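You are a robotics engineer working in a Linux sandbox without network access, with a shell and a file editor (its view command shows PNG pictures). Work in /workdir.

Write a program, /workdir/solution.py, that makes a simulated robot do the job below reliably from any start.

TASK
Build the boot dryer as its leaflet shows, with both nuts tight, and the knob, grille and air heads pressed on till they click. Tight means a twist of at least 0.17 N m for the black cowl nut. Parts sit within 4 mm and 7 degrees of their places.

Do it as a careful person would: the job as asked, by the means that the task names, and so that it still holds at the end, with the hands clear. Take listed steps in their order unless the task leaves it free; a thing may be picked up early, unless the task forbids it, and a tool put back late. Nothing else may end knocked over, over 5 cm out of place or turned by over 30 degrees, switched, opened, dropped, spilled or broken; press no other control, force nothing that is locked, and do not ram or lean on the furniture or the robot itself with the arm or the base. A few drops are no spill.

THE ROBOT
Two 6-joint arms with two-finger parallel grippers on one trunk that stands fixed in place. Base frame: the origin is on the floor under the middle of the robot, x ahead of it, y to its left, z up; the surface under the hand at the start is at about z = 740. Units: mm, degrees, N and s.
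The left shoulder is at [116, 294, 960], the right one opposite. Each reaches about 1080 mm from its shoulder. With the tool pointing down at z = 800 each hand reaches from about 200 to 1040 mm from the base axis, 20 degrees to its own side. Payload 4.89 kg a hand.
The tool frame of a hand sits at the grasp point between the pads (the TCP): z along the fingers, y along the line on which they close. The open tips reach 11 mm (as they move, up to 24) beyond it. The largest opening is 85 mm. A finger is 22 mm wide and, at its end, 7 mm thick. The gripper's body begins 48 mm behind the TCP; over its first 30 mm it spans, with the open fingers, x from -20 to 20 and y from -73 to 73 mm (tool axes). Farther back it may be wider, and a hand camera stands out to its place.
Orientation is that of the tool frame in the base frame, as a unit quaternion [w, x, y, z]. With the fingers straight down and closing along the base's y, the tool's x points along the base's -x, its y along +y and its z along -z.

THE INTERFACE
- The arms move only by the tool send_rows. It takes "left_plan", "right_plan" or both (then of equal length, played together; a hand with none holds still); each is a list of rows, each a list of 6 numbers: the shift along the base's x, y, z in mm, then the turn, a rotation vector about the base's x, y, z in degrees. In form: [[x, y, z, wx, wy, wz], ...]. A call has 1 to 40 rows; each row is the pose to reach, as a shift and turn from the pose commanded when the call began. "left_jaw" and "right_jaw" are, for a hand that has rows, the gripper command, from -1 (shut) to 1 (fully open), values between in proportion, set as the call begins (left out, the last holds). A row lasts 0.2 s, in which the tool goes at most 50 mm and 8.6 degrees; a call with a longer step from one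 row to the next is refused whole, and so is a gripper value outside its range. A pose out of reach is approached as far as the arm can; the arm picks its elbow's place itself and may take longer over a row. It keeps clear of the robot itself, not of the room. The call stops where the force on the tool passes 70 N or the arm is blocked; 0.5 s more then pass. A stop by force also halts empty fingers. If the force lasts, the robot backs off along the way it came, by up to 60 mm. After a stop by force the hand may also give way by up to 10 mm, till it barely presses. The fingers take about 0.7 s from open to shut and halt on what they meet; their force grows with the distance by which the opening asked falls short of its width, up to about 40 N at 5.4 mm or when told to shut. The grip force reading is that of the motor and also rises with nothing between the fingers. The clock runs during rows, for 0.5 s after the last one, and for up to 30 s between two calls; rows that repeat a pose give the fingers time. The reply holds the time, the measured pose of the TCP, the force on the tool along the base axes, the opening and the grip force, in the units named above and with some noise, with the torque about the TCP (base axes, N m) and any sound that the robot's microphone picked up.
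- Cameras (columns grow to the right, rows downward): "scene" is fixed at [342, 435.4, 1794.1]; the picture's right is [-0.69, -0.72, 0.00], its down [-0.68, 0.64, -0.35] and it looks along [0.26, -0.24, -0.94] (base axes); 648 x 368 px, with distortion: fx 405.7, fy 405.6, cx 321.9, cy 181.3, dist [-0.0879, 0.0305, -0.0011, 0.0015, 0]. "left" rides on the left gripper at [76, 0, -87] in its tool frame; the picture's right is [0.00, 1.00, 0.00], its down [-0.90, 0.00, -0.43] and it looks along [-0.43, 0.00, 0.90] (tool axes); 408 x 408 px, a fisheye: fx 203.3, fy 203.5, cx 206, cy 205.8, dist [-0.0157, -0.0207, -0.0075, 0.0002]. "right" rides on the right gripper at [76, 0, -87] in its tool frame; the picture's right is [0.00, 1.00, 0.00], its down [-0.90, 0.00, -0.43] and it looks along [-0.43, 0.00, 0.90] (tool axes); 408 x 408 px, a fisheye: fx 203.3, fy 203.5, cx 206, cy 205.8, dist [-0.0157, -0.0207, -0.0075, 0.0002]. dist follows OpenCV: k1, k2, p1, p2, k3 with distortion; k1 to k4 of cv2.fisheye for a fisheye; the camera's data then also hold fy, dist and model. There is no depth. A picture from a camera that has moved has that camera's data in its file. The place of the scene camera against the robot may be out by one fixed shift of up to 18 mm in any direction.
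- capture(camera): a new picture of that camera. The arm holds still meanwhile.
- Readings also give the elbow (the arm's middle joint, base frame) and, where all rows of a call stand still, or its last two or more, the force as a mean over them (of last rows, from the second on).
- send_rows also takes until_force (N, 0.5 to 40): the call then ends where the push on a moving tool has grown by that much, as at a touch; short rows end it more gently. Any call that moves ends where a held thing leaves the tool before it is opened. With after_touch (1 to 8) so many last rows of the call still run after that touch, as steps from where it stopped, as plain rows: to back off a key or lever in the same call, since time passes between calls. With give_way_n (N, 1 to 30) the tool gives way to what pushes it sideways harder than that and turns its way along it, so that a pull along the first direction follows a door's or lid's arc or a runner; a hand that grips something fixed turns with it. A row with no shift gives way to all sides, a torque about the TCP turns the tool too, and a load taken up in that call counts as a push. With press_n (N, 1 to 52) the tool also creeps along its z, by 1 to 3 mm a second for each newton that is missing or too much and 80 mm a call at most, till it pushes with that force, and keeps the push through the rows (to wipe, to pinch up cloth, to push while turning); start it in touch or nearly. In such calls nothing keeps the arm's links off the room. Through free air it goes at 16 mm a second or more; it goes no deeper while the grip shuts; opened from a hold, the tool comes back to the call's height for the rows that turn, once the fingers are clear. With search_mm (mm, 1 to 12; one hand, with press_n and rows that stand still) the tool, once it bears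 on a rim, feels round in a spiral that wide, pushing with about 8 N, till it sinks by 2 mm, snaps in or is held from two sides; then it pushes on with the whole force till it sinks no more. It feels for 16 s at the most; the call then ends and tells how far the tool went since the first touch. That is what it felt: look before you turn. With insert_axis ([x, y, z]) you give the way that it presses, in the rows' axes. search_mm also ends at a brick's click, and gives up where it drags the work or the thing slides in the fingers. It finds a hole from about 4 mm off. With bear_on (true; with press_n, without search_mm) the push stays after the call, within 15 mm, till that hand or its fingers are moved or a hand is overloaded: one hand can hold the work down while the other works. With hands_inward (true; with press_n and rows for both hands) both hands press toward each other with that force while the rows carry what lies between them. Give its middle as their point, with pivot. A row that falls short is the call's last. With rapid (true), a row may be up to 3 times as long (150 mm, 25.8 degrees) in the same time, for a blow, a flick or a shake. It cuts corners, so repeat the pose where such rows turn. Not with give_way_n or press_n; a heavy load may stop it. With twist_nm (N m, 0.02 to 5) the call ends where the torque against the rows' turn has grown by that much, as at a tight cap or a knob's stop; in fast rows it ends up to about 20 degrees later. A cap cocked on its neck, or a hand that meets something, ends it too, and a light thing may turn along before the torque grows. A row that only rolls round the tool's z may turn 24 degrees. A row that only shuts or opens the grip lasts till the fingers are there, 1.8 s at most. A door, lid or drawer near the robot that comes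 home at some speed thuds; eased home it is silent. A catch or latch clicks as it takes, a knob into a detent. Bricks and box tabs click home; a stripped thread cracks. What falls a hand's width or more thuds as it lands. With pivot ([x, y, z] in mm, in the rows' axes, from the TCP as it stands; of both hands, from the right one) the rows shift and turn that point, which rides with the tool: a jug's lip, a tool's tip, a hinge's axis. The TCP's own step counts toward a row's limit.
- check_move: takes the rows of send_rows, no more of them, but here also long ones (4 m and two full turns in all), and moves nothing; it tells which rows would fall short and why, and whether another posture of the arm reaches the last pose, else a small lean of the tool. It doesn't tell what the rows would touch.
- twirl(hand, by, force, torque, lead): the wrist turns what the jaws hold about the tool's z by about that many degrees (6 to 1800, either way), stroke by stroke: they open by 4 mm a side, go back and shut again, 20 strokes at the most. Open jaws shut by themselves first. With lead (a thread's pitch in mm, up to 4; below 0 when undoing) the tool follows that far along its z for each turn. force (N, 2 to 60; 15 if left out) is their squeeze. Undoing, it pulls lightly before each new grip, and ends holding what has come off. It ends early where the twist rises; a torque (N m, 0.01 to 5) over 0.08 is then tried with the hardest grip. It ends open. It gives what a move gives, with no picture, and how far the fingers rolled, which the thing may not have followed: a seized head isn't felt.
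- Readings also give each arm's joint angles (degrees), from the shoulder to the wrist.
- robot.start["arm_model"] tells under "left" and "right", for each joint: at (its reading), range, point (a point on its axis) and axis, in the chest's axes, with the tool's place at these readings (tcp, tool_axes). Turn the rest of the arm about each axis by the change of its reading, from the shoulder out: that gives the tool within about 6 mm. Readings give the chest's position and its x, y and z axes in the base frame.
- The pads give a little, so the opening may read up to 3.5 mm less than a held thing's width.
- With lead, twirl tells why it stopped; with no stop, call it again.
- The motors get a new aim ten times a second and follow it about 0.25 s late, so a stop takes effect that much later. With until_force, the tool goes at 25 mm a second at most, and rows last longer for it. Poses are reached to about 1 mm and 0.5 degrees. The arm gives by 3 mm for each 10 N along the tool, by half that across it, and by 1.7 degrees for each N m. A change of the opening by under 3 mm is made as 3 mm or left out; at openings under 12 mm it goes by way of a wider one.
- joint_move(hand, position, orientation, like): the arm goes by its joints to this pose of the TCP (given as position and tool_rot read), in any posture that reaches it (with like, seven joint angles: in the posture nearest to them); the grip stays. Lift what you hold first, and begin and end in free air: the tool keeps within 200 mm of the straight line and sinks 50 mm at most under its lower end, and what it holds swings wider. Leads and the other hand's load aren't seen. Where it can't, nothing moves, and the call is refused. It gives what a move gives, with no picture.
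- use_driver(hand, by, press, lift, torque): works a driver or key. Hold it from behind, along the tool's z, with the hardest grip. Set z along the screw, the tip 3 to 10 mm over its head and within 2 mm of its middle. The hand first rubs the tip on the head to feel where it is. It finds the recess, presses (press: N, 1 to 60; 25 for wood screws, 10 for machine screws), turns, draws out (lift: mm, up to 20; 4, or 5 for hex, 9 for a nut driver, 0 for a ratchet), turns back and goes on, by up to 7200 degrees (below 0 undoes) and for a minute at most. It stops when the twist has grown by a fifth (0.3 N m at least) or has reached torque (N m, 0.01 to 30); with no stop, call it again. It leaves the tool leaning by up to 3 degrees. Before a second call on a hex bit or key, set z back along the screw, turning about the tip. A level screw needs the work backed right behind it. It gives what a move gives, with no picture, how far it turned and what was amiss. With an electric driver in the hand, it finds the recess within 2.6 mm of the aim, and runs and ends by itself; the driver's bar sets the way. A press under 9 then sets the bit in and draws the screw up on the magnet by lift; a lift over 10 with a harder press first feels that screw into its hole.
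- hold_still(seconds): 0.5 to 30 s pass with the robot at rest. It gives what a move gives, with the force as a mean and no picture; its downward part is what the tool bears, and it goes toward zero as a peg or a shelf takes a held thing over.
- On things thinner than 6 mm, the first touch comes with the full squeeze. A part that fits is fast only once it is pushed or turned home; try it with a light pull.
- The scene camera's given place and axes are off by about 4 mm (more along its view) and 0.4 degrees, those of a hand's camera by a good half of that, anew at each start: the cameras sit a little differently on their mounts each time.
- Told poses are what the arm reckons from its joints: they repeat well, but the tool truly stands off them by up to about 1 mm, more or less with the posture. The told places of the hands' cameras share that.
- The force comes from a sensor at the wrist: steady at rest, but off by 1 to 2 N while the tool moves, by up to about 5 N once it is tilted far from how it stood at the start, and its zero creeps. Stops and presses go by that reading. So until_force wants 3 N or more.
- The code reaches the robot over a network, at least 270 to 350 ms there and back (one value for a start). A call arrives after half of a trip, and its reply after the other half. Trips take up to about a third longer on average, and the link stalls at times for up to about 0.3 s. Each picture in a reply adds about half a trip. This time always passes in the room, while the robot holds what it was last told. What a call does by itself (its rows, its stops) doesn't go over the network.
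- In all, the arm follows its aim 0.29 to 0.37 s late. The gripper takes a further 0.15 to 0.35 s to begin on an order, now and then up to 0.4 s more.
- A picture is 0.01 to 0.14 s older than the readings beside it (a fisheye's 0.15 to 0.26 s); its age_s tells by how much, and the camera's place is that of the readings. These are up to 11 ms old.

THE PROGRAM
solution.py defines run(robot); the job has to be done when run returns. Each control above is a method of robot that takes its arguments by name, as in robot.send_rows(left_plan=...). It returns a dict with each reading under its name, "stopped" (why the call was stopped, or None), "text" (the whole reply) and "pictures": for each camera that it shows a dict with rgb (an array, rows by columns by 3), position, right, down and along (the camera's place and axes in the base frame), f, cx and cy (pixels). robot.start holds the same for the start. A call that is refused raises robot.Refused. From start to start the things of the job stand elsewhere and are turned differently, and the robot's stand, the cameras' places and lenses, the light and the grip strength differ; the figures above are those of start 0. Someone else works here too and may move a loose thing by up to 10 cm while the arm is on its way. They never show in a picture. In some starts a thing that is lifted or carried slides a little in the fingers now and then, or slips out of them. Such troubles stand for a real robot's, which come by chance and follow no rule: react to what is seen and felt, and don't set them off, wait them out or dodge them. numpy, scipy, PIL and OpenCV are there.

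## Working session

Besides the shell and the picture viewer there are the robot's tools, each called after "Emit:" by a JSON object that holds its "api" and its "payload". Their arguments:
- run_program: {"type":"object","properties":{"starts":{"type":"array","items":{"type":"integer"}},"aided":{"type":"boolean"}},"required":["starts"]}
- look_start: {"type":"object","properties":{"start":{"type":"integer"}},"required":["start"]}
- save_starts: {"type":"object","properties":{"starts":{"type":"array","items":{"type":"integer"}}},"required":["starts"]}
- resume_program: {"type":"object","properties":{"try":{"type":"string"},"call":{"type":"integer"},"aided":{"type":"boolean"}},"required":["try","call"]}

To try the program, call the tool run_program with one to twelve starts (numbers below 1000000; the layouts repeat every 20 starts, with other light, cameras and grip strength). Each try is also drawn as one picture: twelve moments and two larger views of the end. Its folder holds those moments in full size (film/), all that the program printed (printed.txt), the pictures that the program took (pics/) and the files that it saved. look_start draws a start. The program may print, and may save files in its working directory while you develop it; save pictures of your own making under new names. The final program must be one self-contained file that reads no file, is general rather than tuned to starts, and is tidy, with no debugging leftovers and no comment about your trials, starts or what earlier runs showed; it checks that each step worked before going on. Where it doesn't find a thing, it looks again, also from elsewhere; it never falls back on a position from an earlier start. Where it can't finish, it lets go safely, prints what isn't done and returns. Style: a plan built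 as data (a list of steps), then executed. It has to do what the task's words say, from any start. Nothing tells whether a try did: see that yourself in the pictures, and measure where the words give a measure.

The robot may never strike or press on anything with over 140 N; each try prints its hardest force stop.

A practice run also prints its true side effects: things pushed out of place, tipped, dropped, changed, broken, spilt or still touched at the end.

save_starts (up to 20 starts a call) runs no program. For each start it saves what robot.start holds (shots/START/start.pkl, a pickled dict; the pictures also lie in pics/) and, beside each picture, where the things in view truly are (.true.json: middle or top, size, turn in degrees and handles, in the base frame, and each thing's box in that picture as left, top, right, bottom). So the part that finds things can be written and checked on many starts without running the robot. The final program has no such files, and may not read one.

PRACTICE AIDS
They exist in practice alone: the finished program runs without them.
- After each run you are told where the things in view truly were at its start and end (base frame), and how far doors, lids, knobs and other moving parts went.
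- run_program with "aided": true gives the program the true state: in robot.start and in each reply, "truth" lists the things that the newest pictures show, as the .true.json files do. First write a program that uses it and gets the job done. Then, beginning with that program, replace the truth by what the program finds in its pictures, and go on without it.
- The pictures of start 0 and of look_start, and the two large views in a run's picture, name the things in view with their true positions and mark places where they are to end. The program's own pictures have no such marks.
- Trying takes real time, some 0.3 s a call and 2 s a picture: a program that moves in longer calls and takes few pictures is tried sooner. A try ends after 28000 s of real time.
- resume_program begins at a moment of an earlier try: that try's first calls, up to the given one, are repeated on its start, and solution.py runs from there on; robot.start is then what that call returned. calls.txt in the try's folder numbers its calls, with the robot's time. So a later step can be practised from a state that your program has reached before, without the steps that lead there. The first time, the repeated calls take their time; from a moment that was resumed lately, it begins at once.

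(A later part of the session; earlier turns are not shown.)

```bash
cd /workdir && ls && wc -l src/*.py dev/*.py | tail -50 && cat mk.sh && cat src/00_head.py src/10_geometry.py src/20_arm.py
```

```text
data
dev
mk.sh
pics
runs
shots
solution.py
src
start0
   145 src/40_fit.py
   128 src/50_things.py
   177 src/60_bench.py
   103 src/70_planner.py
   274 src/80_builder.py
    31 src/90_plan.py
    74 dev/ba.py
    52 dev/cam.py
     7 dev/dbg.py
    24 dev/e1.py
    30 dev/e2.py
    15 dev/e3.py
     8 dev/e4.py
    25 dev/e5.py
    34 dev/e6.py
    20 dev/e7.py
    22 dev/kin.py
    82 dev/layer.py
    76 dev/mv.py
    56 dev/off.py
    29 dev/t1.py
    24 dev/t10.py
    14 dev/t11.py
    17 dev/t12.py
     8 dev/t13.py
    36 dev/t14.py
    24 dev/t15.py
    26 dev/t16.py
    10 dev/t17.py
    22 dev/t18.py
     8 dev/t19.py
    10 dev/t2.py
    22 dev/t20.py
    11 dev/t21.py
    15 dev/t22.py
    13 dev/t23.py
    12 dev/t24.py
    14 dev/t25.py
    31 dev/t26.py
    31 dev/t27.py
    16 dev/t28.py
    12 dev/t29.py
    14 dev/t3.py
     8 dev/t4.py
    27 dev/t5.py
     6 dev/t6.py
    10 dev/t7.py
     6 dev/t8.py
     8 dev/t9.py
  2366 total
#!/bin/bash
# mk.sh [dev] : builds solution.py
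cd /workdir; if [ -n "$1" ]; then cat src/*.py "$@" > solution.py; else cat src/*.py > solution.py; fi; python -c "import ast;ast.parse(open('solution.py').read())" && wc -l solution.py
import heapq
import math
from dataclasses import dataclass, field
from functools import lru_cache
from itertools import islice

import cv2
import numpy as np
from scipy import ndimage
from scipy.spatial.transform import Rotation

TABLE = 740.0


# ------------------------------------------------------------------ geometry

UP = np.array([0.0, 0.0, 1.0])
DOWN = np.diag([-1.0, 1.0, -1.0])


def rot(degrees):
    return cv2.Rodrigues(np.radians(np.asarray(degrees, float)))[0]


def rotvec(matrix):
    return Rotation.from_matrix(matrix).as_rotvec(degrees=True)


def spin(yaw):
    return rot([0, 0, yaw])


def unit(v):
    return v / (np.linalg.norm(v, axis=-1, keepdims=True) + 1e-12)


def wrap(angle, period=360.0):
    return (angle + period / 2) % period - period / 2


def angle_between(a, b):
    return math.degrees(math.acos(np.clip(a @ b, -1, 1)))


def lean_to(axis):
    """The shortest turn that takes the vertical to this axis, as a rotation vector."""
    side = np.cross(UP, axis)
    if np.linalg.norm(side) < 1e-9:
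        return np.array([0.0 if axis[2] > 0 else 180.0, 0, 0])
    return unit(side) * math.degrees(math.atan2(np.linalg.norm(side), axis[2]))


def pose(position, yaw=0.0, tilt=0.0):
    """A hand's pose: place, yaw and lean. The tilt is about the line on which the fingers close."""
    return np.array([*position, yaw, *(tilt * spin(yaw)[:2, 1])], float)


def attitude(p):
    return rot([p[4], p[5], 0]) @ spin(p[3]) @ DOWN


def pose_of(position, matrix, yaw_near):
    lean = lean_to(-matrix[:, 2])
    flat = rot(-lean) @ matrix @ DOWN
    yaw = math.degrees(math.atan2(flat[1, 0], flat[0, 0]))
    return np.array([*position, yaw_near + wrap(yaw - yaw_near), lean[0], lean[1]])


def raised(p, by):
    return p + np.array([0, 0, by, 0, 0, 0])


def at_height(p, z):
    return raised(p, z - p[2])


def between(a, b, step, turn):
    """Evenly spaced poses after a, up to and including b."""
    d = b - a
    swing = np.linalg.norm(d[3:])
    n = max(1, math.ceil(np.linalg.norm(d[:3]) / step), math.ceil(swing / turn))
    return [a + d * k / n for k in range(1, n + 1)]


@dataclass
class Frame:
    """Where a rigid thing is: its origin and its axes (as columns)."""
    origin: np.ndarray
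    axes: np.ndarray = field(default_factory=lambda: np.eye(3))

    def out(self, points):
        return np.asarray(points, float) @ self.axes.T + self.origin

    def into(self, points):
        return (np.asarray(points, float) - self.origin) @ self.axes

    def __matmul__(self, other):
        return Frame(self.out(other.origin), self.axes @ other.axes)

    def inverse(self):
        return Frame(-self.origin @ self.axes, self.axes.T)

    @property
    def yaw(self):
        return math.degrees(math.atan2(self.axes[1, 0], self.axes[0, 0]))

    @property
    def tilt(self):
        return angle_between(self.axes[:, 2], UP)


def standing(x, y, z=TABLE, yaw=0.0):
    return Frame(np.array([x, y, z], float), spin(yaw))


def tool_frame(p):
    return Frame(p[:3].copy(), attitude(p))


@dataclass
class Solid:
    """A box between two corners of a frame or, if round, the cylinder within that box."""
    frame: Frame
    low: tuple
    high: tuple
    round: bool = False

    def __post_init__(self):
        self.middle = self.frame.out((np.array(self.high) + self.low) / 2)
        self.size = math.dist(self.high, self.low) / 2

    def distance(self, points):
        half = (np.array(self.high) - self.low) / 2
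        q = np.abs(self.frame.into(points) - self.low - half)
        if self.round:
            d = np.stack([np.hypot(q[..., 0], q[..., 1]) - half[0], q[..., 2] - half[2]], -1)
        else:
            d = q - half
        return np.linalg.norm(np.maximum(d, 0), axis=-1) + np.minimum(d.max(-1), 0)

    def hides(self, eye, points):
        """Which points lie behind this solid, as seen from the eye."""
        start = self.frame.into(eye)
        way = self.frame.into(points) - start + 1e-9
        a, b = (self.low - start) / way, (self.high - start) / way
        enter, leave = np.minimum(a, b), np.maximum(a, b)
        if self.round:
            o = start[:2] - (np.array(self.high[:2]) + self.low[:2]) / 2
            radius = (self.high[0] - self.low[0]) / 2
            w2, ow = (way[..., :2] ** 2).sum(-1), way[..., :2] @ o
            root = np.sqrt(np.maximum(ow ** 2 - w2 * (o @ o - radius ** 2), 0))
            enter[..., 0], leave[..., 0] = (-ow - root) / w2, (-ow + root) / w2
        enter, leave = enter.max(-1), leave.min(-1)
        return (enter < leave) & (enter < 1) & (leave > 0)


def post(frame, radius, bottom, top, at=(0, 0)):
    return Solid(frame, (at[0] - radius, at[1] - radius, bottom), (at[0] + radius, at[1] + radius, top), True)


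def clearance(balls, solids):
    """The least distance between any ball (x, y, z, radius) and any solid."""
    return min(((s.distance(balls[:, :3]) - balls[:, 3]).min() for s in solids), default=1e3)


def chain(a, b, radius, count):
    return [[*p, radius] for p in np.linspace(a, b, count)]


def placed(frame, balls):
    return np.c_[frame.out(balls[:, :3]), balls[:, 3]]


# ------------------------------------------------------------------ the robot

def tip_reach(gap):
    """How far the finger tips reach beyond the TCP at this opening."""
    return math.sqrt(57.15 ** 2 - (gap / 2 - 4.9) ** 2) - 33.2


@lru_cache(maxsize=None)
def hand_balls(gap):
    """The gripper with its camera as balls in the tool frame."""
    half, tip = gap / 2, tip_reach(gap)
    balls = [[0, 0, -100, 43], [0, 0, -140, 41], [0, 0, -180, 41], [81, 0, -101, 20], [55, 0, -116, 11]]
    balls += [[-45, y, z, 18] for y in (-8, 8) for z in (-97, -113)]
    balls += [[0, y, -70, 21] for y in (-15, 0, 15)]
    knee = np.array([np.interp(gap, (0, 40, 85), v) for v in ((55, 61, 62), (-66, -76, -89))])
    for s in (-1, 1):
        for x in (-10, 0, 10):
            balls += [[x, s * (half + y), tip - 1, 1] for y in (1, 6)]
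            balls += chain((0.7 * x, s * (half + 9.5), tip - 10), (0.7 * x, s * (half + 9.5), tip - 40), 4.5, 5)
        for x in (-7, 7):
            balls += chain((x, s * (half + 12), tip - 44), (x, s * (half + 26), tip - 49), 7.5, 3)
            balls += chain((0.6 * x, s * (half + 26), tip - 54), (0.6 * x, s * knee[0], knee[1]), 8, 6)
            balls += chain((1.8 * x, s * (half + 8), tip - 48), (1.8 * x, s * 14, -77), 8, 5)
        balls += chain((0, s * knee[0], knee[1]), (0, s * 35, -84), 11, 3)
    return np.array(balls, float)


def hand_solids(frame, gap):
    """The fingers and the palm as far as they block the hand camera's view."""
    half, tip = gap / 2, tip_reach(gap)
    return [Solid(frame, (-14, half - 2, -40), (14, half + 16, tip + 3)),
            Solid(frame, (-14, -half - 16, -40), (14, 2 - half, tip + 3)),
            Solid(frame, (-22, half - 2, -200), (22, 80, tip - 35)),
            Solid(frame, (-22, -80, -200), (22, 2 - half, tip - 35)),
            Solid(frame, (-24, -80, -200), (24, 80, -46))]


class Trouble(Exception):
    """A step did not go as planned."""


class Arm:
    """One arm: its readings, its kinematics and its moves."""

    def __init__(self, robot, side):
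        self.robot, self.side = robot, side
        start = robot.start
        model = start["arm_model"][side]
        chest = Frame(np.array(start["chest position"], float), np.array(start["chest axes"], float).T)
        self.joints = [i for i, axis in enumerate(model["axis"]) if np.linalg.norm(axis) > 0.5]
        self.zero = np.array(model["at"], float)[self.joints]
        self.limits = np.array(model["range"], float)[self.joints].T
        self.pivots = chest.out(np.array(model["point"])[self.joints])
        self.shafts = unit(np.array(model["axis"], float)[self.joints]) @ chest.axes.T
        self.tool = chest @ Frame(np.array(model["tcp"], float), np.array(model["tool_axes"], float).T)
        self.mount = np.zeros(6)
        self.zero_yaw = pose_of(self.tool.origin, self.tool.axes, 0.0)[3]
        self.heard = ""
        self.load = None
        self.note(start)
        self.home = self.pose.copy()

    def note(self, reply):
        w, x, y, z = reply[self.side + "_tool_rot"]
        matrix = Rotation.from_quat([x, y, z, w]).as_matrix()
        self.angles = np.array(reply[self.side + "_joint angles"], float)[self.joints]
        turned = (self.angles - self.zero)[[0, 5]] @ self.shafts[[0, 5], 2]
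        self.pose = pose_of(reply[self.side + "_position"], matrix, self.zero_yaw + turned)
        self.gap = reply[self.side + "_finger_gap"]
        self.force = np.array(reply[self.side + "_wrist_force"], float)
        self.moment = np.array(reply[self.side + "_moment"], float)
        self.stopped = reply["stopped"]
        self.heard += str(reply.get("heard", ""))
        self.reply = reply

    def forward(self, angles):
        """The tool's frame, and each joint's pivot and shaft, at these joint angles."""
        link, pivots, shafts = Frame(np.zeros(3)), [], []
        for pivot, shaft, angle in zip(self.pivots, self.shafts, angles - self.zero):
            pivots.append(link.out(pivot))
            shafts.append(link.axes @ shaft)
            turn = rot(shaft * angle)
            link = link @ Frame(pivot - turn @ pivot, turn)
        return link @ self.tool, np.array(pivots), np.array(shafts)

    def solve(self, p, angles=None):
        """The joint angles for a pose, a little inside their ranges; None if there are none."""
        goal = tool_frame(p)
        if angles is None:
            a, b = (v[:2] - self.pivots[0, :2] for v in (self.tool.origin, goal.origin))
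            swing = wrap(math.degrees(math.atan2(b[1], b[0]) - math.atan2(a[1], a[0])))
            angles = self.zero.copy()
            angles[0] += swing * self.shafts[0, 2]
            angles[5] += (p[3] - self.zero_yaw - swing) * self.shafts[5, 2]
            if not self.limits[0, 5] - 20 < angles[5] < self.limits[1, 5] + 20:
                return None
        low, high = self.limits[0] + (3, 3, 10, 3, 3, 3), self.limits[1] - 3
        for _ in range(25):
            angles = np.clip(angles, low, high)
            tool, pivots, shafts = self.forward(angles)
            error = np.r_[goal.origin - tool.origin, 200 * cv2.Rodrigues(goal.axes @ tool.axes.T)[0].ravel()]
            if np.linalg.norm(error) < 1:
                return angles
            rates = np.r_[np.cross(shafts, tool.origin - pivots).T, 200 * shafts.T]
            step = np.degrees(np.linalg.solve(rates.T @ rates + 100 * np.eye(6), rates.T @ error))
            angles = angles + step * min(1, 25 / np.abs(step).max())
        return None

    def link_balls(self, angles):
        """Elbow, forearm and wrist as balls."""
        tool, pivots, _ = self.forward(angles)
        elbow, wrist, knuckle = pivots[2:5]
        outward = unit(wrist - knuckle)
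        hub = tool.out([0, 0, -242])
        return np.array(chain(elbow, elbow - 130 * outward, 60, 3) + chain(elbow, wrist, 42, 8)
                        + chain(wrist + 20 * outward, knuckle, 42, 4) + chain(knuckle, hub, 44, 3)
                        + chain(tool.out([0, 0, -262]), tool.out([0, 0, -215]), 44, 2))

    def rows(self, poses):
        back = attitude(self.pose).T
        rows, last = [], np.zeros(3)
        for p in poses:
            turn = rotvec(attitude(p) @ back)
            other = turn - 360 * unit(turn)
            last = other if np.linalg.norm(other - last) < np.linalg.norm(turn - last) else turn
            rows.append([float(v) for v in (*(p[:3] - self.pose[:3]), *last)])
        return rows

    def reaches(self, *waypoints):
        """Asks the robot whether it can go this way without meeting itself or its limits."""
        poses = []
        for a, b in zip((self.pose, *waypoints), waypoints):
            poses += between(a, b, 200, 45)
        reply = self.robot.check_move(**{self.side + "_plan": self.rows(poses)})
        return "would fall short" not in reply["text"]

    def move(self, *waypoints, gap=None, step=42.0, settle=1, **options):
        """Goes through the waypoints in straight lines; tells whether it got to the last."""
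        poses = []
        for a, b in zip((self.pose, *waypoints), waypoints):
            poses += between(a, b, step, 7.5) + [b] * (math.dist(a, b) > 20)
        poses += poses[-1:] * (settle - (math.dist(a, b) > 20))
        if gap is not None:
            options[self.side + "_jaw"] = float(np.clip(gap / 42.5 - 1, -1, 1))
        while poses:
            batch, poses = poses[:36], poses[36:]
            rows = self.rows(batch + batch[-1:] * bool(poses))
            self.note(self.robot.send_rows(**{self.side + "_plan": rows}, **options))
            miss = self.pose - batch[-1]
            if self.stopped or np.linalg.norm(miss[:3]) > 6 or np.linalg.norm(miss[3:]) > 4:
                return False
            if poses and np.linalg.norm(miss[:3]) > 1:
                poses = between(self.pose, poses[0], step, 7.5) + poses[1:]
        return True

    def go(self, *waypoints, **options):
        """A move through free air, which has to arrive."""
        arrived = self.move(*waypoints, **options)
        if not arrived and not self.stopped and math.dist(self.pose, waypoints[-1]) < 15:
            arrived = self.move(waypoints[-1], **options)
        self.check_load()
        if not arrived:
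            raise Trouble(f"the {self.side} arm did not get through: {self.stopped or 'it fell short'}")

    def check_load(self):
        if self.load and self.gap < 2 * self.load.kind.radius - 5:
            raise Trouble(f"the {self.load.kind.name} slipped out of the fingers")

    def grip(self, gap):
        """Opens or shuts the fingers on the spot."""
        self.note(self.robot.send_rows(**{self.side + "_plan": [[0.0] * 6],
                                          self.side + "_jaw": float(np.clip(gap / 42.5 - 1, -1, 1))}))

    def lower(self, *waypoints, force, step):
        """Goes down till a push of that force ends it, and eases off what push is left."""
        self.move(*waypoints, step=step, until_force=force)
        strain = self.pose[2] - waypoints[-1][2]
        if strain > 1 and not self.stopped:
            self.move(raised(self.pose, strain))
        self.check_load()

    def look(self):
        reply = self.robot.capture(camera=self.side)
        return View(reply["pictures"][self.side], self)
```

```bash
cd /workdir && cat src/30_view.py src/40_fit.py
```

```text
# ------------------------------------------------------------------ pictures

GAMMA = 2.2


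class View:
    """One picture of a hand camera, scaled so that the table is white (1, 1, 1)."""

    def __init__(self, picture, arm):
        self.arm, self.gap = arm, arm.gap
        self.tool = tool_frame(arm.pose)
        u, _, vt = np.linalg.svd(np.array([picture[k] for k in ("right", "down", "along")], float).T)
        self.told = Frame(np.array(picture["position"], float), u @ vt)
        self.focus = np.array([picture["f"], picture["fy"]], float)
        self.middle = np.array([picture["cx"], picture["cy"]], float)
        self.dist = np.array(picture["dist"], float)
        self.blinds = hand_solids(self.tool, arm.gap)
        rgb = np.asarray(picture["rgb"], np.float32)
        self.size = np.array(rgb.shape[1::-1])
        least = rgb.min(2)
        low, high = np.percentile(least[least > 8], (75, 95))
        self.rgb = rgb / np.median(rgb[(least >= low) & (least <= high)], 0)
        self.maps = {}

    def camera(self, mount=None):
        mount = self.arm.mount if mount is None else mount
        return self.told @ Frame(mount[:3], rot(mount[3:]))

    @property
    def eye(self):
        return self.told.out(self.arm.mount[:3])

    def project(self, points, mount=None):
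        q = self.camera(mount).into(points)
        r = np.hypot(q[..., 0], q[..., 1]) + 1e-9
        angle = np.minimum(np.arctan2(r, q[..., 2]), 1.3)
        a2, k = angle * angle, self.dist
        bent = angle * (1 + a2 * (k[0] + a2 * (k[1] + a2 * (k[2] + a2 * k[3]))))
        return q[..., :2] * (bent / r)[..., None] * self.focus + self.middle

    def shows(self, points, pixels, blinds=()):
        """Which points are in the picture and hidden neither by the hand nor by the given solids."""
        seen = np.linalg.norm(pixels - self.middle, axis=-1) < self.size.max() / 2 - 9
        eye = self.eye
        rays = unit(points - eye)
        for solid in (*self.blinds, *blinds):
            way = solid.middle - eye
            tangent = way @ way - solid.size ** 2
            doubt = seen & (rays @ way > (math.sqrt(tangent) if tangent > 0 else -np.inf))
            if doubt.any():
                seen[doubt] = ~solid.hides(eye, points[doubt])
        return seen

    def map(self, name):
        if name not in self.maps:
            self.maps[name] = np.ascontiguousarray(MAPS[name](self), np.float32)
        return self.maps[name]

    def sample(self, name, pixels):
        image = self.map(name)
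        flat = pixels.reshape(-1, 2).astype(np.float32)
        rows = np.pad(flat, ((0, 1024 - len(flat) % 1024), (0, 0))).reshape(-1, 1024, 2)
        values = cv2.remap(image, rows, None, cv2.INTER_LINEAR, borderMode=cv2.BORDER_REPLICATE)
        return values.reshape(-1, *image.shape[2:])[:len(flat)].reshape(pixels.shape[:-1] + image.shape[2:])


def blur(image, sigma):
    return cv2.GaussianBlur(image, (0, 0), sigma)


def ramp(x, zero, one):
    return np.clip((x - zero) / (one - zero), 0, 1)


def tinted(view, hue, spread):
    hsv = view.map("hsv")
    return (ramp(np.abs(wrap(hsv[..., 0] - hue)), spread + 6, spread)
            * ramp(hsv[..., 1], 0.2, 0.36) * ramp(hsv[..., 2], 0.1, 0.18))


def slotted(view):
    slots = cv2.morphologyEx(view.map("light"), cv2.MORPH_BLACKHAT, np.ones((5, 5), np.uint8))
    return ramp(blur(slots, 1.5), 0.012, 0.045) * ramp(view.map("hsv")[..., 1], 0.3, 0.2)


MAPS = {
    "smooth": lambda v: blur(v.rgb ** GAMMA, 0.6) ** (1 / GAMMA),
    "light": lambda v: v.map("smooth").mean(2),
    "hsv": lambda v: cv2.cvtColor(v.map("smooth"), cv2.COLOR_RGB2HSV),
    "dark": lambda v: ramp(v.map("light"), 0.68, 0.42),
    "black": lambda v: v.map("dark") * ramp(np.ptp(v.map("smooth"), axis=2), 0.16, 0.08),
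    "red": lambda v: tinted(v, 0, 9),
    "orange": lambda v: tinted(v, 23, 10),
    "green": lambda v: tinted(v, 128, 25),
    "blue": lambda v: tinted(v, 215, 15),
    "slotted": slotted,
    "marked": lambda v: np.maximum(v.map("dark"), ramp(v.map("hsv")[..., 1], 0.15, 0.3)),
}


def mosaic(views, name, xs, ys, z, unseen=0.0, blinds=()):
    """The mean of a map over all views, on a level grid."""
    points = np.stack(np.meshgrid(xs, ys, [z], indexing="ij"), -1)[:, :, 0]
    total, weight = np.full(points.shape[:2], 1e-3 * unseen), np.full(points.shape[:2], 1e-3)
    for view in views:
        pixels = view.project(points)
        w = view.shows(points, pixels, blinds) * (300 / np.linalg.norm(points - view.eye, axis=-1)) ** 2
        total += w * view.sample(name, pixels)
        weight += w
    return total / weight


def find_pattern(views, dark, light, xs, ys, yaws):
    """Where on the table a pattern of dark and light points fits best: its frame and contrast."""
    cell = xs[1] - xs[0]
    points = np.r_[dark, light]
    weights = np.r_[np.full(len(dark), 1 / len(dark)), np.full(len(light), -1 / len(light))]
    rim = int(np.hypot(points[:, 0], points[:, 1]).max() / cell) + 2
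    wide = [a[0] + cell * np.arange(-rim, len(a) + rim) for a in (xs, ys)]
    layers = {z: mosaic(views, "dark", *wide, TABLE + z, 0.5) for z in set(points[:, 2])}
    best = (None, -1.0)
    for yaw in yaws:
        score = np.zeros((len(xs), len(ys)))
        cells = np.round((points @ spin(yaw).T)[:, :2] / cell).astype(int) + rim
        for (i, j), z, weight in zip(cells, points[:, 2], weights):
            score += weight * layers[z][i:i + len(xs), j:j + len(ys)]
        i, j = np.unravel_index(score.argmax(), score.shape)
        if score[i, j] > best[1]:
            best = (standing(xs[i], ys[j], TABLE, yaw), score[i, j])
    return best


def grid(xs, ys, z):
    return np.array([(x, y, z) for x in xs for y in ys], float)


def border(x, y, z, count):
    xs, ys = np.linspace(-x, x, count), np.linspace(-y, y, 2 * count)
    return np.r_[grid((-x, x), ys, z), grid(xs, (-y, y), z)]


# ------------------------------------------------------------------ fitting shapes to pictures

LIGHT, RED, GREEN, BLUE = np.array([[1, 1, 1], [3, -3, 0], [-3, 3, 0], [-3, 0, 3]]) / 3
SHADE, ORANGE, EITHER = -LIGHT, -BLUE, LIGHT.copy()
MOUNT_SLACK = np.array([3, 3, 3, 0.3, 0.3, 0.3])


@dataclass
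class Line:
    """The outline of a convex set of points: an edge with more of a tone inside, or a stripe of that tone."""
    points: np.ndarray
    tone: np.ndarray
    look: str = None
    faces: object = None
    stripe: bool = False
    unless: tuple = ()
    weight: float = 1.0

    def trace(self, view, frame, blinds):
        """The visible samples of the line: in the thing's frame, in the picture, and their outward normals."""
        eye = frame.into(view.eye)
        rays = self.points - eye
        q = rays @ rot(lean_to(unit(rays.mean(0))))
        flat = view.focus[0] * q[:, :2] / np.maximum(q[:, 2:], 1)
        loop = cv2.convexHull(flat.astype(np.float32), returnPoints=False).ravel()
        loop = np.r_[loop, loop[0]]
        run = np.r_[0, np.cumsum(np.linalg.norm(np.diff(flat[loop], axis=0), axis=1))]
        at = np.linspace(0, run[-1], int(np.clip(run[-1] / 2.5, 12, 120)), endpoint=False)
        at = (at + np.array([[0], [-1], [1]])) % run[-1]
        points = np.stack([np.interp(at, run, c) for c in self.points[loop].T], -1)
        pixels = view.project(frame.out(points))
        normals = unit(pixels[2] - pixels[1])[:, ::-1] * (1, -1)
        points, pixels = points[0], pixels[0]
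        seen = view.shows(frame.out(points), pixels, blinds)
        if self.faces is not None:
            seen &= (self.faces(points) * unit(eye - points)).sum(1) > 0.15
        for solid in self.unless:
            seen &= ~solid.hides(eye, 2 * points - eye)
        return points[seen], pixels[seen], normals[seen], seen.mean()

    def search(self, view, pixels, normals, reach):
        """How far out along each normal the line shows best, and how strongly."""
        steps = np.arange(-reach - 3, reach + 3.1, 0.5)
        colours = view.sample("smooth", pixels[:, None] + steps[:, None] * normals[:, None])
        tones = colours @ self.tone
        if self.stripe:
            answer = tones[:, 4:-4] - (tones[:, :-8] + tones[:, 8:]) / 2
        else:
            answer = tones[:, 2:-6] - tones[:, 6:-2]
        if self.tone is EITHER:
            answer = np.abs(answer)
        peaks = answer[:, 2:-2] * ((answer[:, 2:-2] >= answer[:, 1:-3]) & (answer[:, 2:-2] >= answer[:, 3:-1]))
        best = (peaks * (1 - 0.4 * (steps[6:-6] / reach) ** 2)).argmax(1)
        rows, near = np.arange(len(pixels))[:, None], best[:, None] + np.arange(13)
        if self.stripe:
            profile = tones[rows, near][:, 3:-3]
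            profile = profile - profile.min(1, keepdims=True)
        else:
            light = colours[rows, near] ** GAMMA
            profile = ((light[:, 2:-4] - light[:, 4:-2]) * (light[:, 3] - light[:, 9])[:, None]).sum(2)
        crest = np.maximum(profile - 0.6 * profile.max(1, keepdims=True), 0) + 1e-12
        return (crest * steps[near[:, 3:-3]]).sum(1) / crest.sum(1), np.maximum(peaks[rows[:, 0], best], 0)


def upward(points):
    return UP


def downward(points):
    return -UP


def sideways(points):
    return unit(points * (1, 1, 0))


def ring(radius, z, at=(0, 0)):
    angles = np.linspace(0, 2 * np.pi, 48, endpoint=False)
    return np.c_[at[0] + radius * np.cos(angles), at[1] + radius * np.sin(angles), np.full(48, z)]


def lathe(*profile):
    return np.concatenate([ring(*p) for p in profile])


def sightings(views, lines, frame, reach, blinds):
    """For each view and line: the samples, where the picture shows them, their normals and their weights."""
    for view in views:
        for line in lines:
            points, pixels, normals, _ = line.trace(view, frame, blinds)
            if len(points):
                offsets, strength = line.search(view, pixels, normals, reach)
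                weights = line.weight * ramp(strength, 0.015, 0.08)
                yield view, points, pixels + offsets[:, None] * normals, normals, weights


def fit(views, lines, frame, slack, reaches=(5, 3, 2, 1.5), blinds=(), pivot=None, learner=None):
    """Shifts and turns a thing by about the slack, in the pivot's axes, till its lines meet the pictures.

    The mount of the learner's camera is fitted along with it.
    """
    pivot = pivot or Frame(frame.origin)
    start, mount = pivot.inverse() @ frame, learner.mount if learner else np.zeros(6)
    slack = np.r_[slack, MOUNT_SLACK * bool(learner)]
    free = np.flatnonzero(slack)
    state = np.r_[np.zeros(6), mount]

    def moved(x):
        return pivot @ Frame(x[:3], rot(x[3:6])) @ start

    def misses(x, seen):
        return np.concatenate([((view.project(moved(x).out(points), x[6:] if view.arm is learner else None)
                                 - found) * normals).sum(1) for view, points, found, normals, _ in seen])

    for reach in reaches:
        seen = list(sightings(views, lines, moved(state), reach, blinds))
        if not seen:
            break
        miss, weights = misses(state, seen), np.concatenate([s[4] for s in seen])
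        rates = np.stack([misses(state + 0.1 * np.eye(12)[k], seen) - miss for k in free], 1) / 0.1
        pull, step = slack[free] ** -2.0, np.zeros(len(free))
        for scale in reach * np.array([2, 1, 0.5, 0.3, 0.2, 0.2]):
            w = weights / (1 + ((miss + rates @ step) / scale) ** 2)
            step = -np.linalg.solve(rates.T * w @ rates + np.diag(pull), rates.T @ (w * miss) + pull * state[free])
        state[free] += step
        if learner:
            learner.mount = state[6:].copy()
    return moved(state)


def match(views, lines, frame, blinds=(), reach=1.5):
    """How well the pictures bear out a thing in this frame, from 0 to 1, and how much of it they show."""
    good = shown = 1e-6
    for view in views:
        nearness = min(1, 300 / np.linalg.norm(frame.origin - view.eye)) ** 2
        for line in lines:
            _, pixels, normals, share = line.trace(view, frame, blinds)
            if len(pixels):
                offsets, strength = line.search(view, pixels, normals, reach + 1)
                marks = ramp(strength, 0.015, 0.06) * ramp(np.abs(offsets), 1.2 * reach, 0.5 * reach)
                if line.look:
                    marks *= view.sample(line.look, pixels - 2.5 * normals)
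                good += nearness * share * line.weight * marks.mean()
                shown += nearness * share * line.weight
    return good / (shown + 0.02), shown / sum(line.weight for line in lines)
```

```bash
cd /workdir && cat src/50_things.py src/60_bench.py
```

```text
# ------------------------------------------------------------------ the dryer

DECK = 55.0
SOCKETS = [(44.8, y) for y in (-110.8, -36.9, 36.9, 110.8)]
SHAFT, SPINDLE = (-39.8, -111.8), (-39.9, 35.2)
STUDS = [(-39.9, -29.8), (-39.9, 100.2)]
HERE = Frame(np.zeros(3))

BASE_LINES = [
    Line(np.concatenate([ring(3, 52.5, p) for p in grid((-76.6, 76.6), (-141.5, 141.5), 0)]), SHADE,
         unless=tuple(post(HERE, 22, DECK, 84, p) for p in SOCKETS)),
    Line(ring(8.9, 57.7, SHAFT), LIGHT), Line(ring(5.9, 57.7, SPINDLE), LIGHT),
    *(Line(ring(16, 82.3, p), SHADE, weight=0.4) for p in SOCKETS)]


def block(x, y, bottom, top):
    return np.r_[grid((-x, x), (-y, y), bottom), grid((-x, x), (-y, y), top)]


@dataclass(eq=False)
class Kind:
    """A kind of part. Its frame stands in the middle of its foot; tips is where the finger tips go."""
    name: str
    count: int
    radius: float
    height: float
    tips: float
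    look: str
    patch: float
    lines: list
    arms: float = 0.0

    @property
    def opening(self):
        return 2 * self.radius + 12

    @property
    def tries(self):
        """Shifts and turns from which to start a fit, round the place where the part's look shows."""
        if self.arms:
            return [(0, 0, yaw) for yaw in range(0, 180, 12)]
        return grid(range(-12, 13, 6), range(-12, 13, 6), 0) if self.look == "slotted" else [(0, 0, 0)]


def tube(name, height):
    return Kind(name, 2, 15, height, height - 28, "black", 11,
                [Line(ring(12.4, height), SHADE, "black", upward),
                 Line(ring(15, height - 21.7), ORANGE, None, sideways, True),
                 Line(lathe((14.9, 0), (14.9, height)), EITHER, weight=0.4)])


KNOB = Kind("heat knob", 1, 14, 18, 5, "red", 13,
            [Line(lathe((12.6, 0), (13.9, 1.5), (13.9, 16.5), (13.2, 18)), RED, "red")])
WHEEL = Kind("fan wheel", 1, 19, 14, 3, "slotted", 17,
             [Line(ring(3.3, 14), SHADE, None, upward), Line(ring(7.2, 14), LIGHT, None, upward),
              Line(ring(18.7, 0), EITHER, None, sideways)])
COWL = Kind("fan cowl", 1, 29, 34, 13, "blue", 28,
            [Line(lathe((24.7, 0), (28.9, 21), (28.9, 24.8), (24.9, 34)), BLUE, "blue",
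                  unless=(Solid(HERE, (-79, -12, 0), (79, 12, 7)),)),
             Line(block(77.7, 10.7, 0, 6.5), BLUE, "blue", unless=(post(HERE, 30, 0, 34),)),
             Line(ring(21.1, 34), SHADE, None, upward, weight=0.3)], arms=78)
NUT = Kind("cowl nut", 2, 12.5, 14, 3, "black", 11,
           [Line(ring(3.2, 14), SHADE, "black", upward),
            Line(lathe((6, 0), (12.3, 5.2), (12.3, 14)), EITHER, "black")])
FILTER = Kind("dust filter", 1, 20.5, 16, 8, "green", 19, [Line(lathe((20.2, 0), (20.2, 16)), GREEN, "green")])
GRILLE = Kind("fan grille", 1, 29, 18, 5, "slotted", 24,
              [*(Line(ring(r, 18), SHADE, None, upward, True, weight=w) for r, w in ((7.7, 0.4), (13.6, 0.7), (20.1, 1.5))),
               Line(lathe((28.7, 0), (28.7, 18)), EITHER, weight=0.4)])
CARTRIDGE = Kind("cedar cartridge", 4, 10, 42, 32, "orange", 9,
                 [Line(lathe((9.6, 0), (10, 1.5), (10, 40.5), (9.3, 42)), ORANGE, "orange")])
SHORT_TUBE, LONG_TUBE = tube("short air tube", 90), tube("long air tube", 140)
HEAD = Kind("air head", 4, 19.5, 44, 8, "orange", 17,
            [Line(lathe((19.1, 0), (19.4, 4), (19.4, 29), (17.6, 36.5), (12.6, 42), (5.2, 43.8)), ORANGE, "orange")])
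KINDS = [LONG_TUBE, SHORT_TUBE, HEAD, CARTRIDGE, COWL, FILTER, KNOB, WHEEL, GRILLE, NUT]

SHEET = Frame(np.zeros(3), rot([0, -58, 0]))
LEAFLET_DARK = SHEET.out(np.r_[grid((28, 50), np.linspace(-180, -72, 6), 0), grid((40,), (10, 25, 40), 0)])
LEAFLET_LIGHT = SHEET.out(np.r_[grid((10,), np.linspace(-180, -72, 4), 0), grid((28, 50, 75), (-197, -50, -25, 80), 0)])
LEAFLET_LINES = [Line(SHEET.out(grid((19, 87), (-188, -64), 0)), SHADE)]


@dataclass(eq=False)
class Part:
    kind: Kind
    frame: Frame
    seated: bool = False

    @property
    def middle(self):
        return self.frame.out([0, 0, self.kind.height / 2])

    @property
    def pinch(self):
        """The point on the part's axis that the pads hold."""
        return self.frame.out([0, 0, self.kind.tips + 8])

    def solids(self):
        kind = self.kind
        bar = [Solid(self.frame, (-kind.arms, -11, 0), (kind.arms, 11, 6.5))] if kind.arms else []
        return [post(self.frame, kind.radius, 0, kind.height), *bar]

    def balls(self):
        kind = self.kind
        points = lathe(*((kind.radius, z) for z in np.linspace(0, kind.height, 4)))[::4]
        if kind.arms:
            points = np.r_[points, grid(np.linspace(-kind.arms, kind.arms, 11), (-11, 11), 0)]
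        return placed(self.frame, np.c_[points, np.zeros(len(points))])


@dataclass(eq=False)
class Step:
    """A part and its place on the base: the height of its foot when home, and how it is fastened.

    The part meets its place at the depth above that height, and a light push leaves it short of it.
    """
    kind: Kind
    at: tuple
    height: float
    depth: float
    short: float = 0.0
    fasten: str = ""

    @property
    def lean(self):
        """How far the hand may lean while it puts the part on."""
        return 0 if self.fasten == "screw" else 30 if self.kind.height > 30 else 15


# ------------------------------------------------------------------ what is known of the table

CELL = 4.0


def disc(radius):
    n = int(radius + 1)
    weights = np.clip(radius + 0.5 - np.hypot(*np.mgrid[-n:n + 1, -n:n + 1]), 0, 1)
    return weights / weights.sum()


def blobs(layer, radius, count):
    """The cells round which a layer is high within this radius and low beyond it, the clearest first."""
    inner, outer = (cv2.filter2D(layer, -1, disc(r), borderType=cv2.BORDER_REPLICATE) for r in (radius, radius + 4))
    share = (radius / (radius + 4)) ** 2
    score = inner - 0.7 * (outer - share * inner) / (1 - share)
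    cells = np.argwhere((score == ndimage.maximum_filter(score, 5)) & (score > 0.2))
    return cells[np.argsort(-score[tuple(cells.T)])][:count]


def nearest(views, point, blinds, count=5):
    """The closest views that show this point."""
    point = point[None]
    showing = [v for v in views if v.shows(point, v.project(point), blinds)[0]]
    return sorted(showing, key=lambda v: math.dist(v.eye, point[0]))[:count]


def find_base(views, around, span):
    dark = np.r_[border(70, 135, DECK, 6), grid((-20, 20), np.linspace(-100, 100, 6), DECK)]
    xs, ys = (c + np.arange(-span, span, CELL) for c in around[:2])
    frame, contrast = find_pattern(views, dark, border(92, 157, DECK, 8), xs, ys, range(-45, 46, 3))
    return frame if contrast > 0.4 else None


class Bench:
    """The table with its edges and walls, the things that stay where they are, and the kit's parts."""

    def __init__(self, base):
        self.base = base
        self.xs = self.ys = self.front = None
        self.walls, self.leaflet, self.clutter, self.parts, self.held = [], [], [], [], []

    def base_solids(self):
        return [Solid(self.base, (-80, -145, 0), (80, 145, DECK)),
                *(post(self.base, 20.5, DECK, 83, p) for p in SOCKETS),
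                *(post(self.base, 2.8, DECK, 77, p) for p in (SHAFT, SPINDLE, *STUDS))]

    def blinds(self, *but):
        return self.base_solids() + self.leaflet + [s for p in self.parts if p not in but for s in p.solids()]

    def solids(self, *but):
        return self.blinds(*but) + self.clutter

    def loose(self, kind=None):
        return [p for p in self.parts if not p.seated and kind in (None, p.kind)]

    def missing(self, kind):
        return kind.count - sum(p.kind is kind for p in self.parts + self.held)

    def seat(self, step):
        return self.base @ standing(*step.at, step.height)

    def seated_near(self, step, distance):
        place = self.seat(step).origin[:2]
        return [p for p in self.parts if p.seated and math.dist(p.frame.origin[:2], place) < distance]

    def move_base(self, base):
        for part in self.parts:
            if part.seated:
                part.frame = base @ self.base.inverse() @ part.frame
        self.base = base

    def measure_base(self, views, learner):
        """Places the base exactly, and with it the learner's camera on its mount."""
        base = find_base(views, self.base.origin, 60) or self.base
        base = fit(views, BASE_LINES[:1], base, (20, 20, 0, 0, 0, 5), (10, 6, 4))
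        self.base = fit(views, BASE_LINES, base, (20, 20, 1, 0, 0, 5), (4, 3, 2, 1.5, 1.5), learner=learner)
        if match(views, BASE_LINES[:1], self.base)[0] < 0.5:
            raise Trouble("the base is not seen clearly")

    def measure_room(self, views):
        """Finds the leaflet, the table's front edge and the walls at its back and left."""
        x, y = self.base.origin[:2]
        frame, contrast = find_pattern(views, LEAFLET_DARK.round(), LEAFLET_LIGHT.round(), x + np.arange(90, 400, CELL),
                                       y + np.arange(-300, 300, CELL), range(-30, 31, 2))
        if contrast < 0.55:
            raise Trouble("the leaflet is not seen clearly")
        frame = fit(views, LEAFLET_LINES, frame, (20, 20, 0, 0, 0, 5), blinds=self.base_solids())
        self.leaflet = [Solid(frame @ SHEET, (-3, -214, -170), (325, 214, 2))]
        xs, ys = x + np.arange(-500, 560, CELL), y + np.arange(-540, 640, CELL)
        light = mosaic(views, "light", xs, ys, TABLE, blinds=self.blinds())
        light = np.ma.masked_less(light, 0.05)
        along = np.ma.median(light[:, ys < y + 380], 1).filled(1)
        across = np.ma.median(light[np.abs(xs - x) < 240], 0).filled(1)
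        front = xs[np.argmax(np.gradient(along) * (xs < x - 100))]
        back = xs[np.argmax((ndimage.grey_closing(along, 15) - along) * (np.abs(xs - frame.origin[0] - 260) < 70))] - 10
        left = ys[np.argmax((ndimage.grey_closing(across, 9) - across) * (ys > y + 200))]
        self.xs, self.ys, self.front = xs[(xs > front - 24) & (xs < back)], ys[ys < left], front
        self.walls = [Solid(HERE, (back, -2000, 0), (3000, 2000, 3000)), Solid(HERE, (-1000, left, 0), (3000, 3000, 3000)),
                      Solid(HERE, (x + 100, -2000, 0), (3000, ys[0], TABLE + 290))]

    def measure_clutter(self, views):
        """Marks whatever else lies on the table as low obstacles."""
        blinds = self.blinds()
        marked = mosaic(views, "marked", self.xs, self.ys, TABLE + 12, blinds=blinds) > 0.6
        points = np.stack(np.meshgrid(self.xs, self.ys, [TABLE + 12], indexing="ij"), -1)[:, :, 0]
        for solid in blinds + self.walls:
            marked &= solid.distance(points) > 22
        marked[self.xs < self.front + 8] = False
        labels, _ = ndimage.label(ndimage.binary_opening(marked, np.ones((3, 3))))
        self.clutter = [Solid(HERE, (self.xs[i.start] - 6, self.ys[j.start] - 6, TABLE),
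                              (self.xs[i.stop - 1] + 6, self.ys[j.stop - 1] + 6, TABLE + 32))
                        for i, j in ndimage.find_objects(labels)]

    def measure(self, part, views, reaches=(3, 2, 1.5)):
        """Fits a part as it rests: its new frame, how well that matches, and how much of it is shown."""
        kind, blinds = part.kind, self.blinds(part)
        views = nearest(views, part.middle, ())
        slack = (8, 8, 0, 0, 0, 8 * bool(kind.arms or part.frame.tilt > 8))
        frame = fit(views, kind.lines, part.frame, slack, reaches, blinds)
        return (frame, *match(views, kind.lines, frame, blinds))

    def overlaps(self, part):
        points = placed(part.frame, np.array(chain((0, 0, 3), (0, 0, part.kind.height - 3), 0, 4)))
        return clearance(points, self.blinds()) < min(3, part.kind.radius / 2)

    def find(self, kind, views):
        """Looks for the missing parts of a kind, standing on the table."""
        blinds = self.blinds()
        layer = mosaic(views, kind.look, self.xs, self.ys, TABLE + kind.height - 3 * (kind in (HEAD, WHEEL)), blinds=blinds)
        doubtful = []
        for i, j in blobs(layer, kind.patch / CELL, self.missing(kind) + 8):
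            frames = [standing(self.xs[i] + dx, self.ys[j] + dy, TABLE, yaw) for dx, dy, yaw in kind.tries]
            close = nearest(views, frames[0].out([0, 0, kind.height + 2]), blinds)
            frames = heapq.nlargest(3, frames, key=lambda f: match(close[:2], kind.lines, f, blinds, 2.5)[0])
            frame, score, shown = max((self.measure(Part(kind, f), close) for f in frames), key=lambda m: m[1])
            part = Part(kind, frame)
            if score > 0.8 and shown > 0.15 and not self.overlaps(part):
                self.parts.append(part)
            elif score > 0.55 and shown > 0.15:
                doubtful.append((score, part))
            if not self.missing(kind):
                return
        for _, part in sorted(doubtful, key=lambda d: -d[0]):
            if self.missing(kind) and not self.overlaps(part):
                self.parts.append(part)

    def update(self, views):
        """Follows the loose parts that the views show, forgets those that are gone and looks for the missing."""
        for part in self.loose():
            frame, score, shown = self.measure(part, views)
            if shown > 0.3 and score < 0.35:
                self.parts.remove(part)
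            elif shown > 0.3 and score > 0.55:
                part.frame = frame
        for kind in KINDS:
            if self.missing(kind):
                self.find(kind, views)
        return not any(self.missing(kind) for kind in KINDS)

    def room(self, arm, poses, gap, margin, but=(), hold=None):
        """By how much the arm, with what it holds, clears the walls and, beyond a margin, all things in these poses."""
        hand = hand_balls(round(gap))
        if hold:
            hand = np.r_[hand, hold.balls()]
        balls, angles = [], None
        for p in poses:
            angles = arm.solve(p, angles)
            if angles is None:
                return -1e3
            balls += [placed(tool_frame(p), hand), arm.link_balls(angles) + (0, 0, 0, 6)]
        balls = np.concatenate(balls)
        if (balls[:, 2] - balls[:, 3]).min() < TABLE + 1:
            return -1e3
        return min(clearance(balls, self.solids(*but)) - margin, clearance(balls, self.walls))
```

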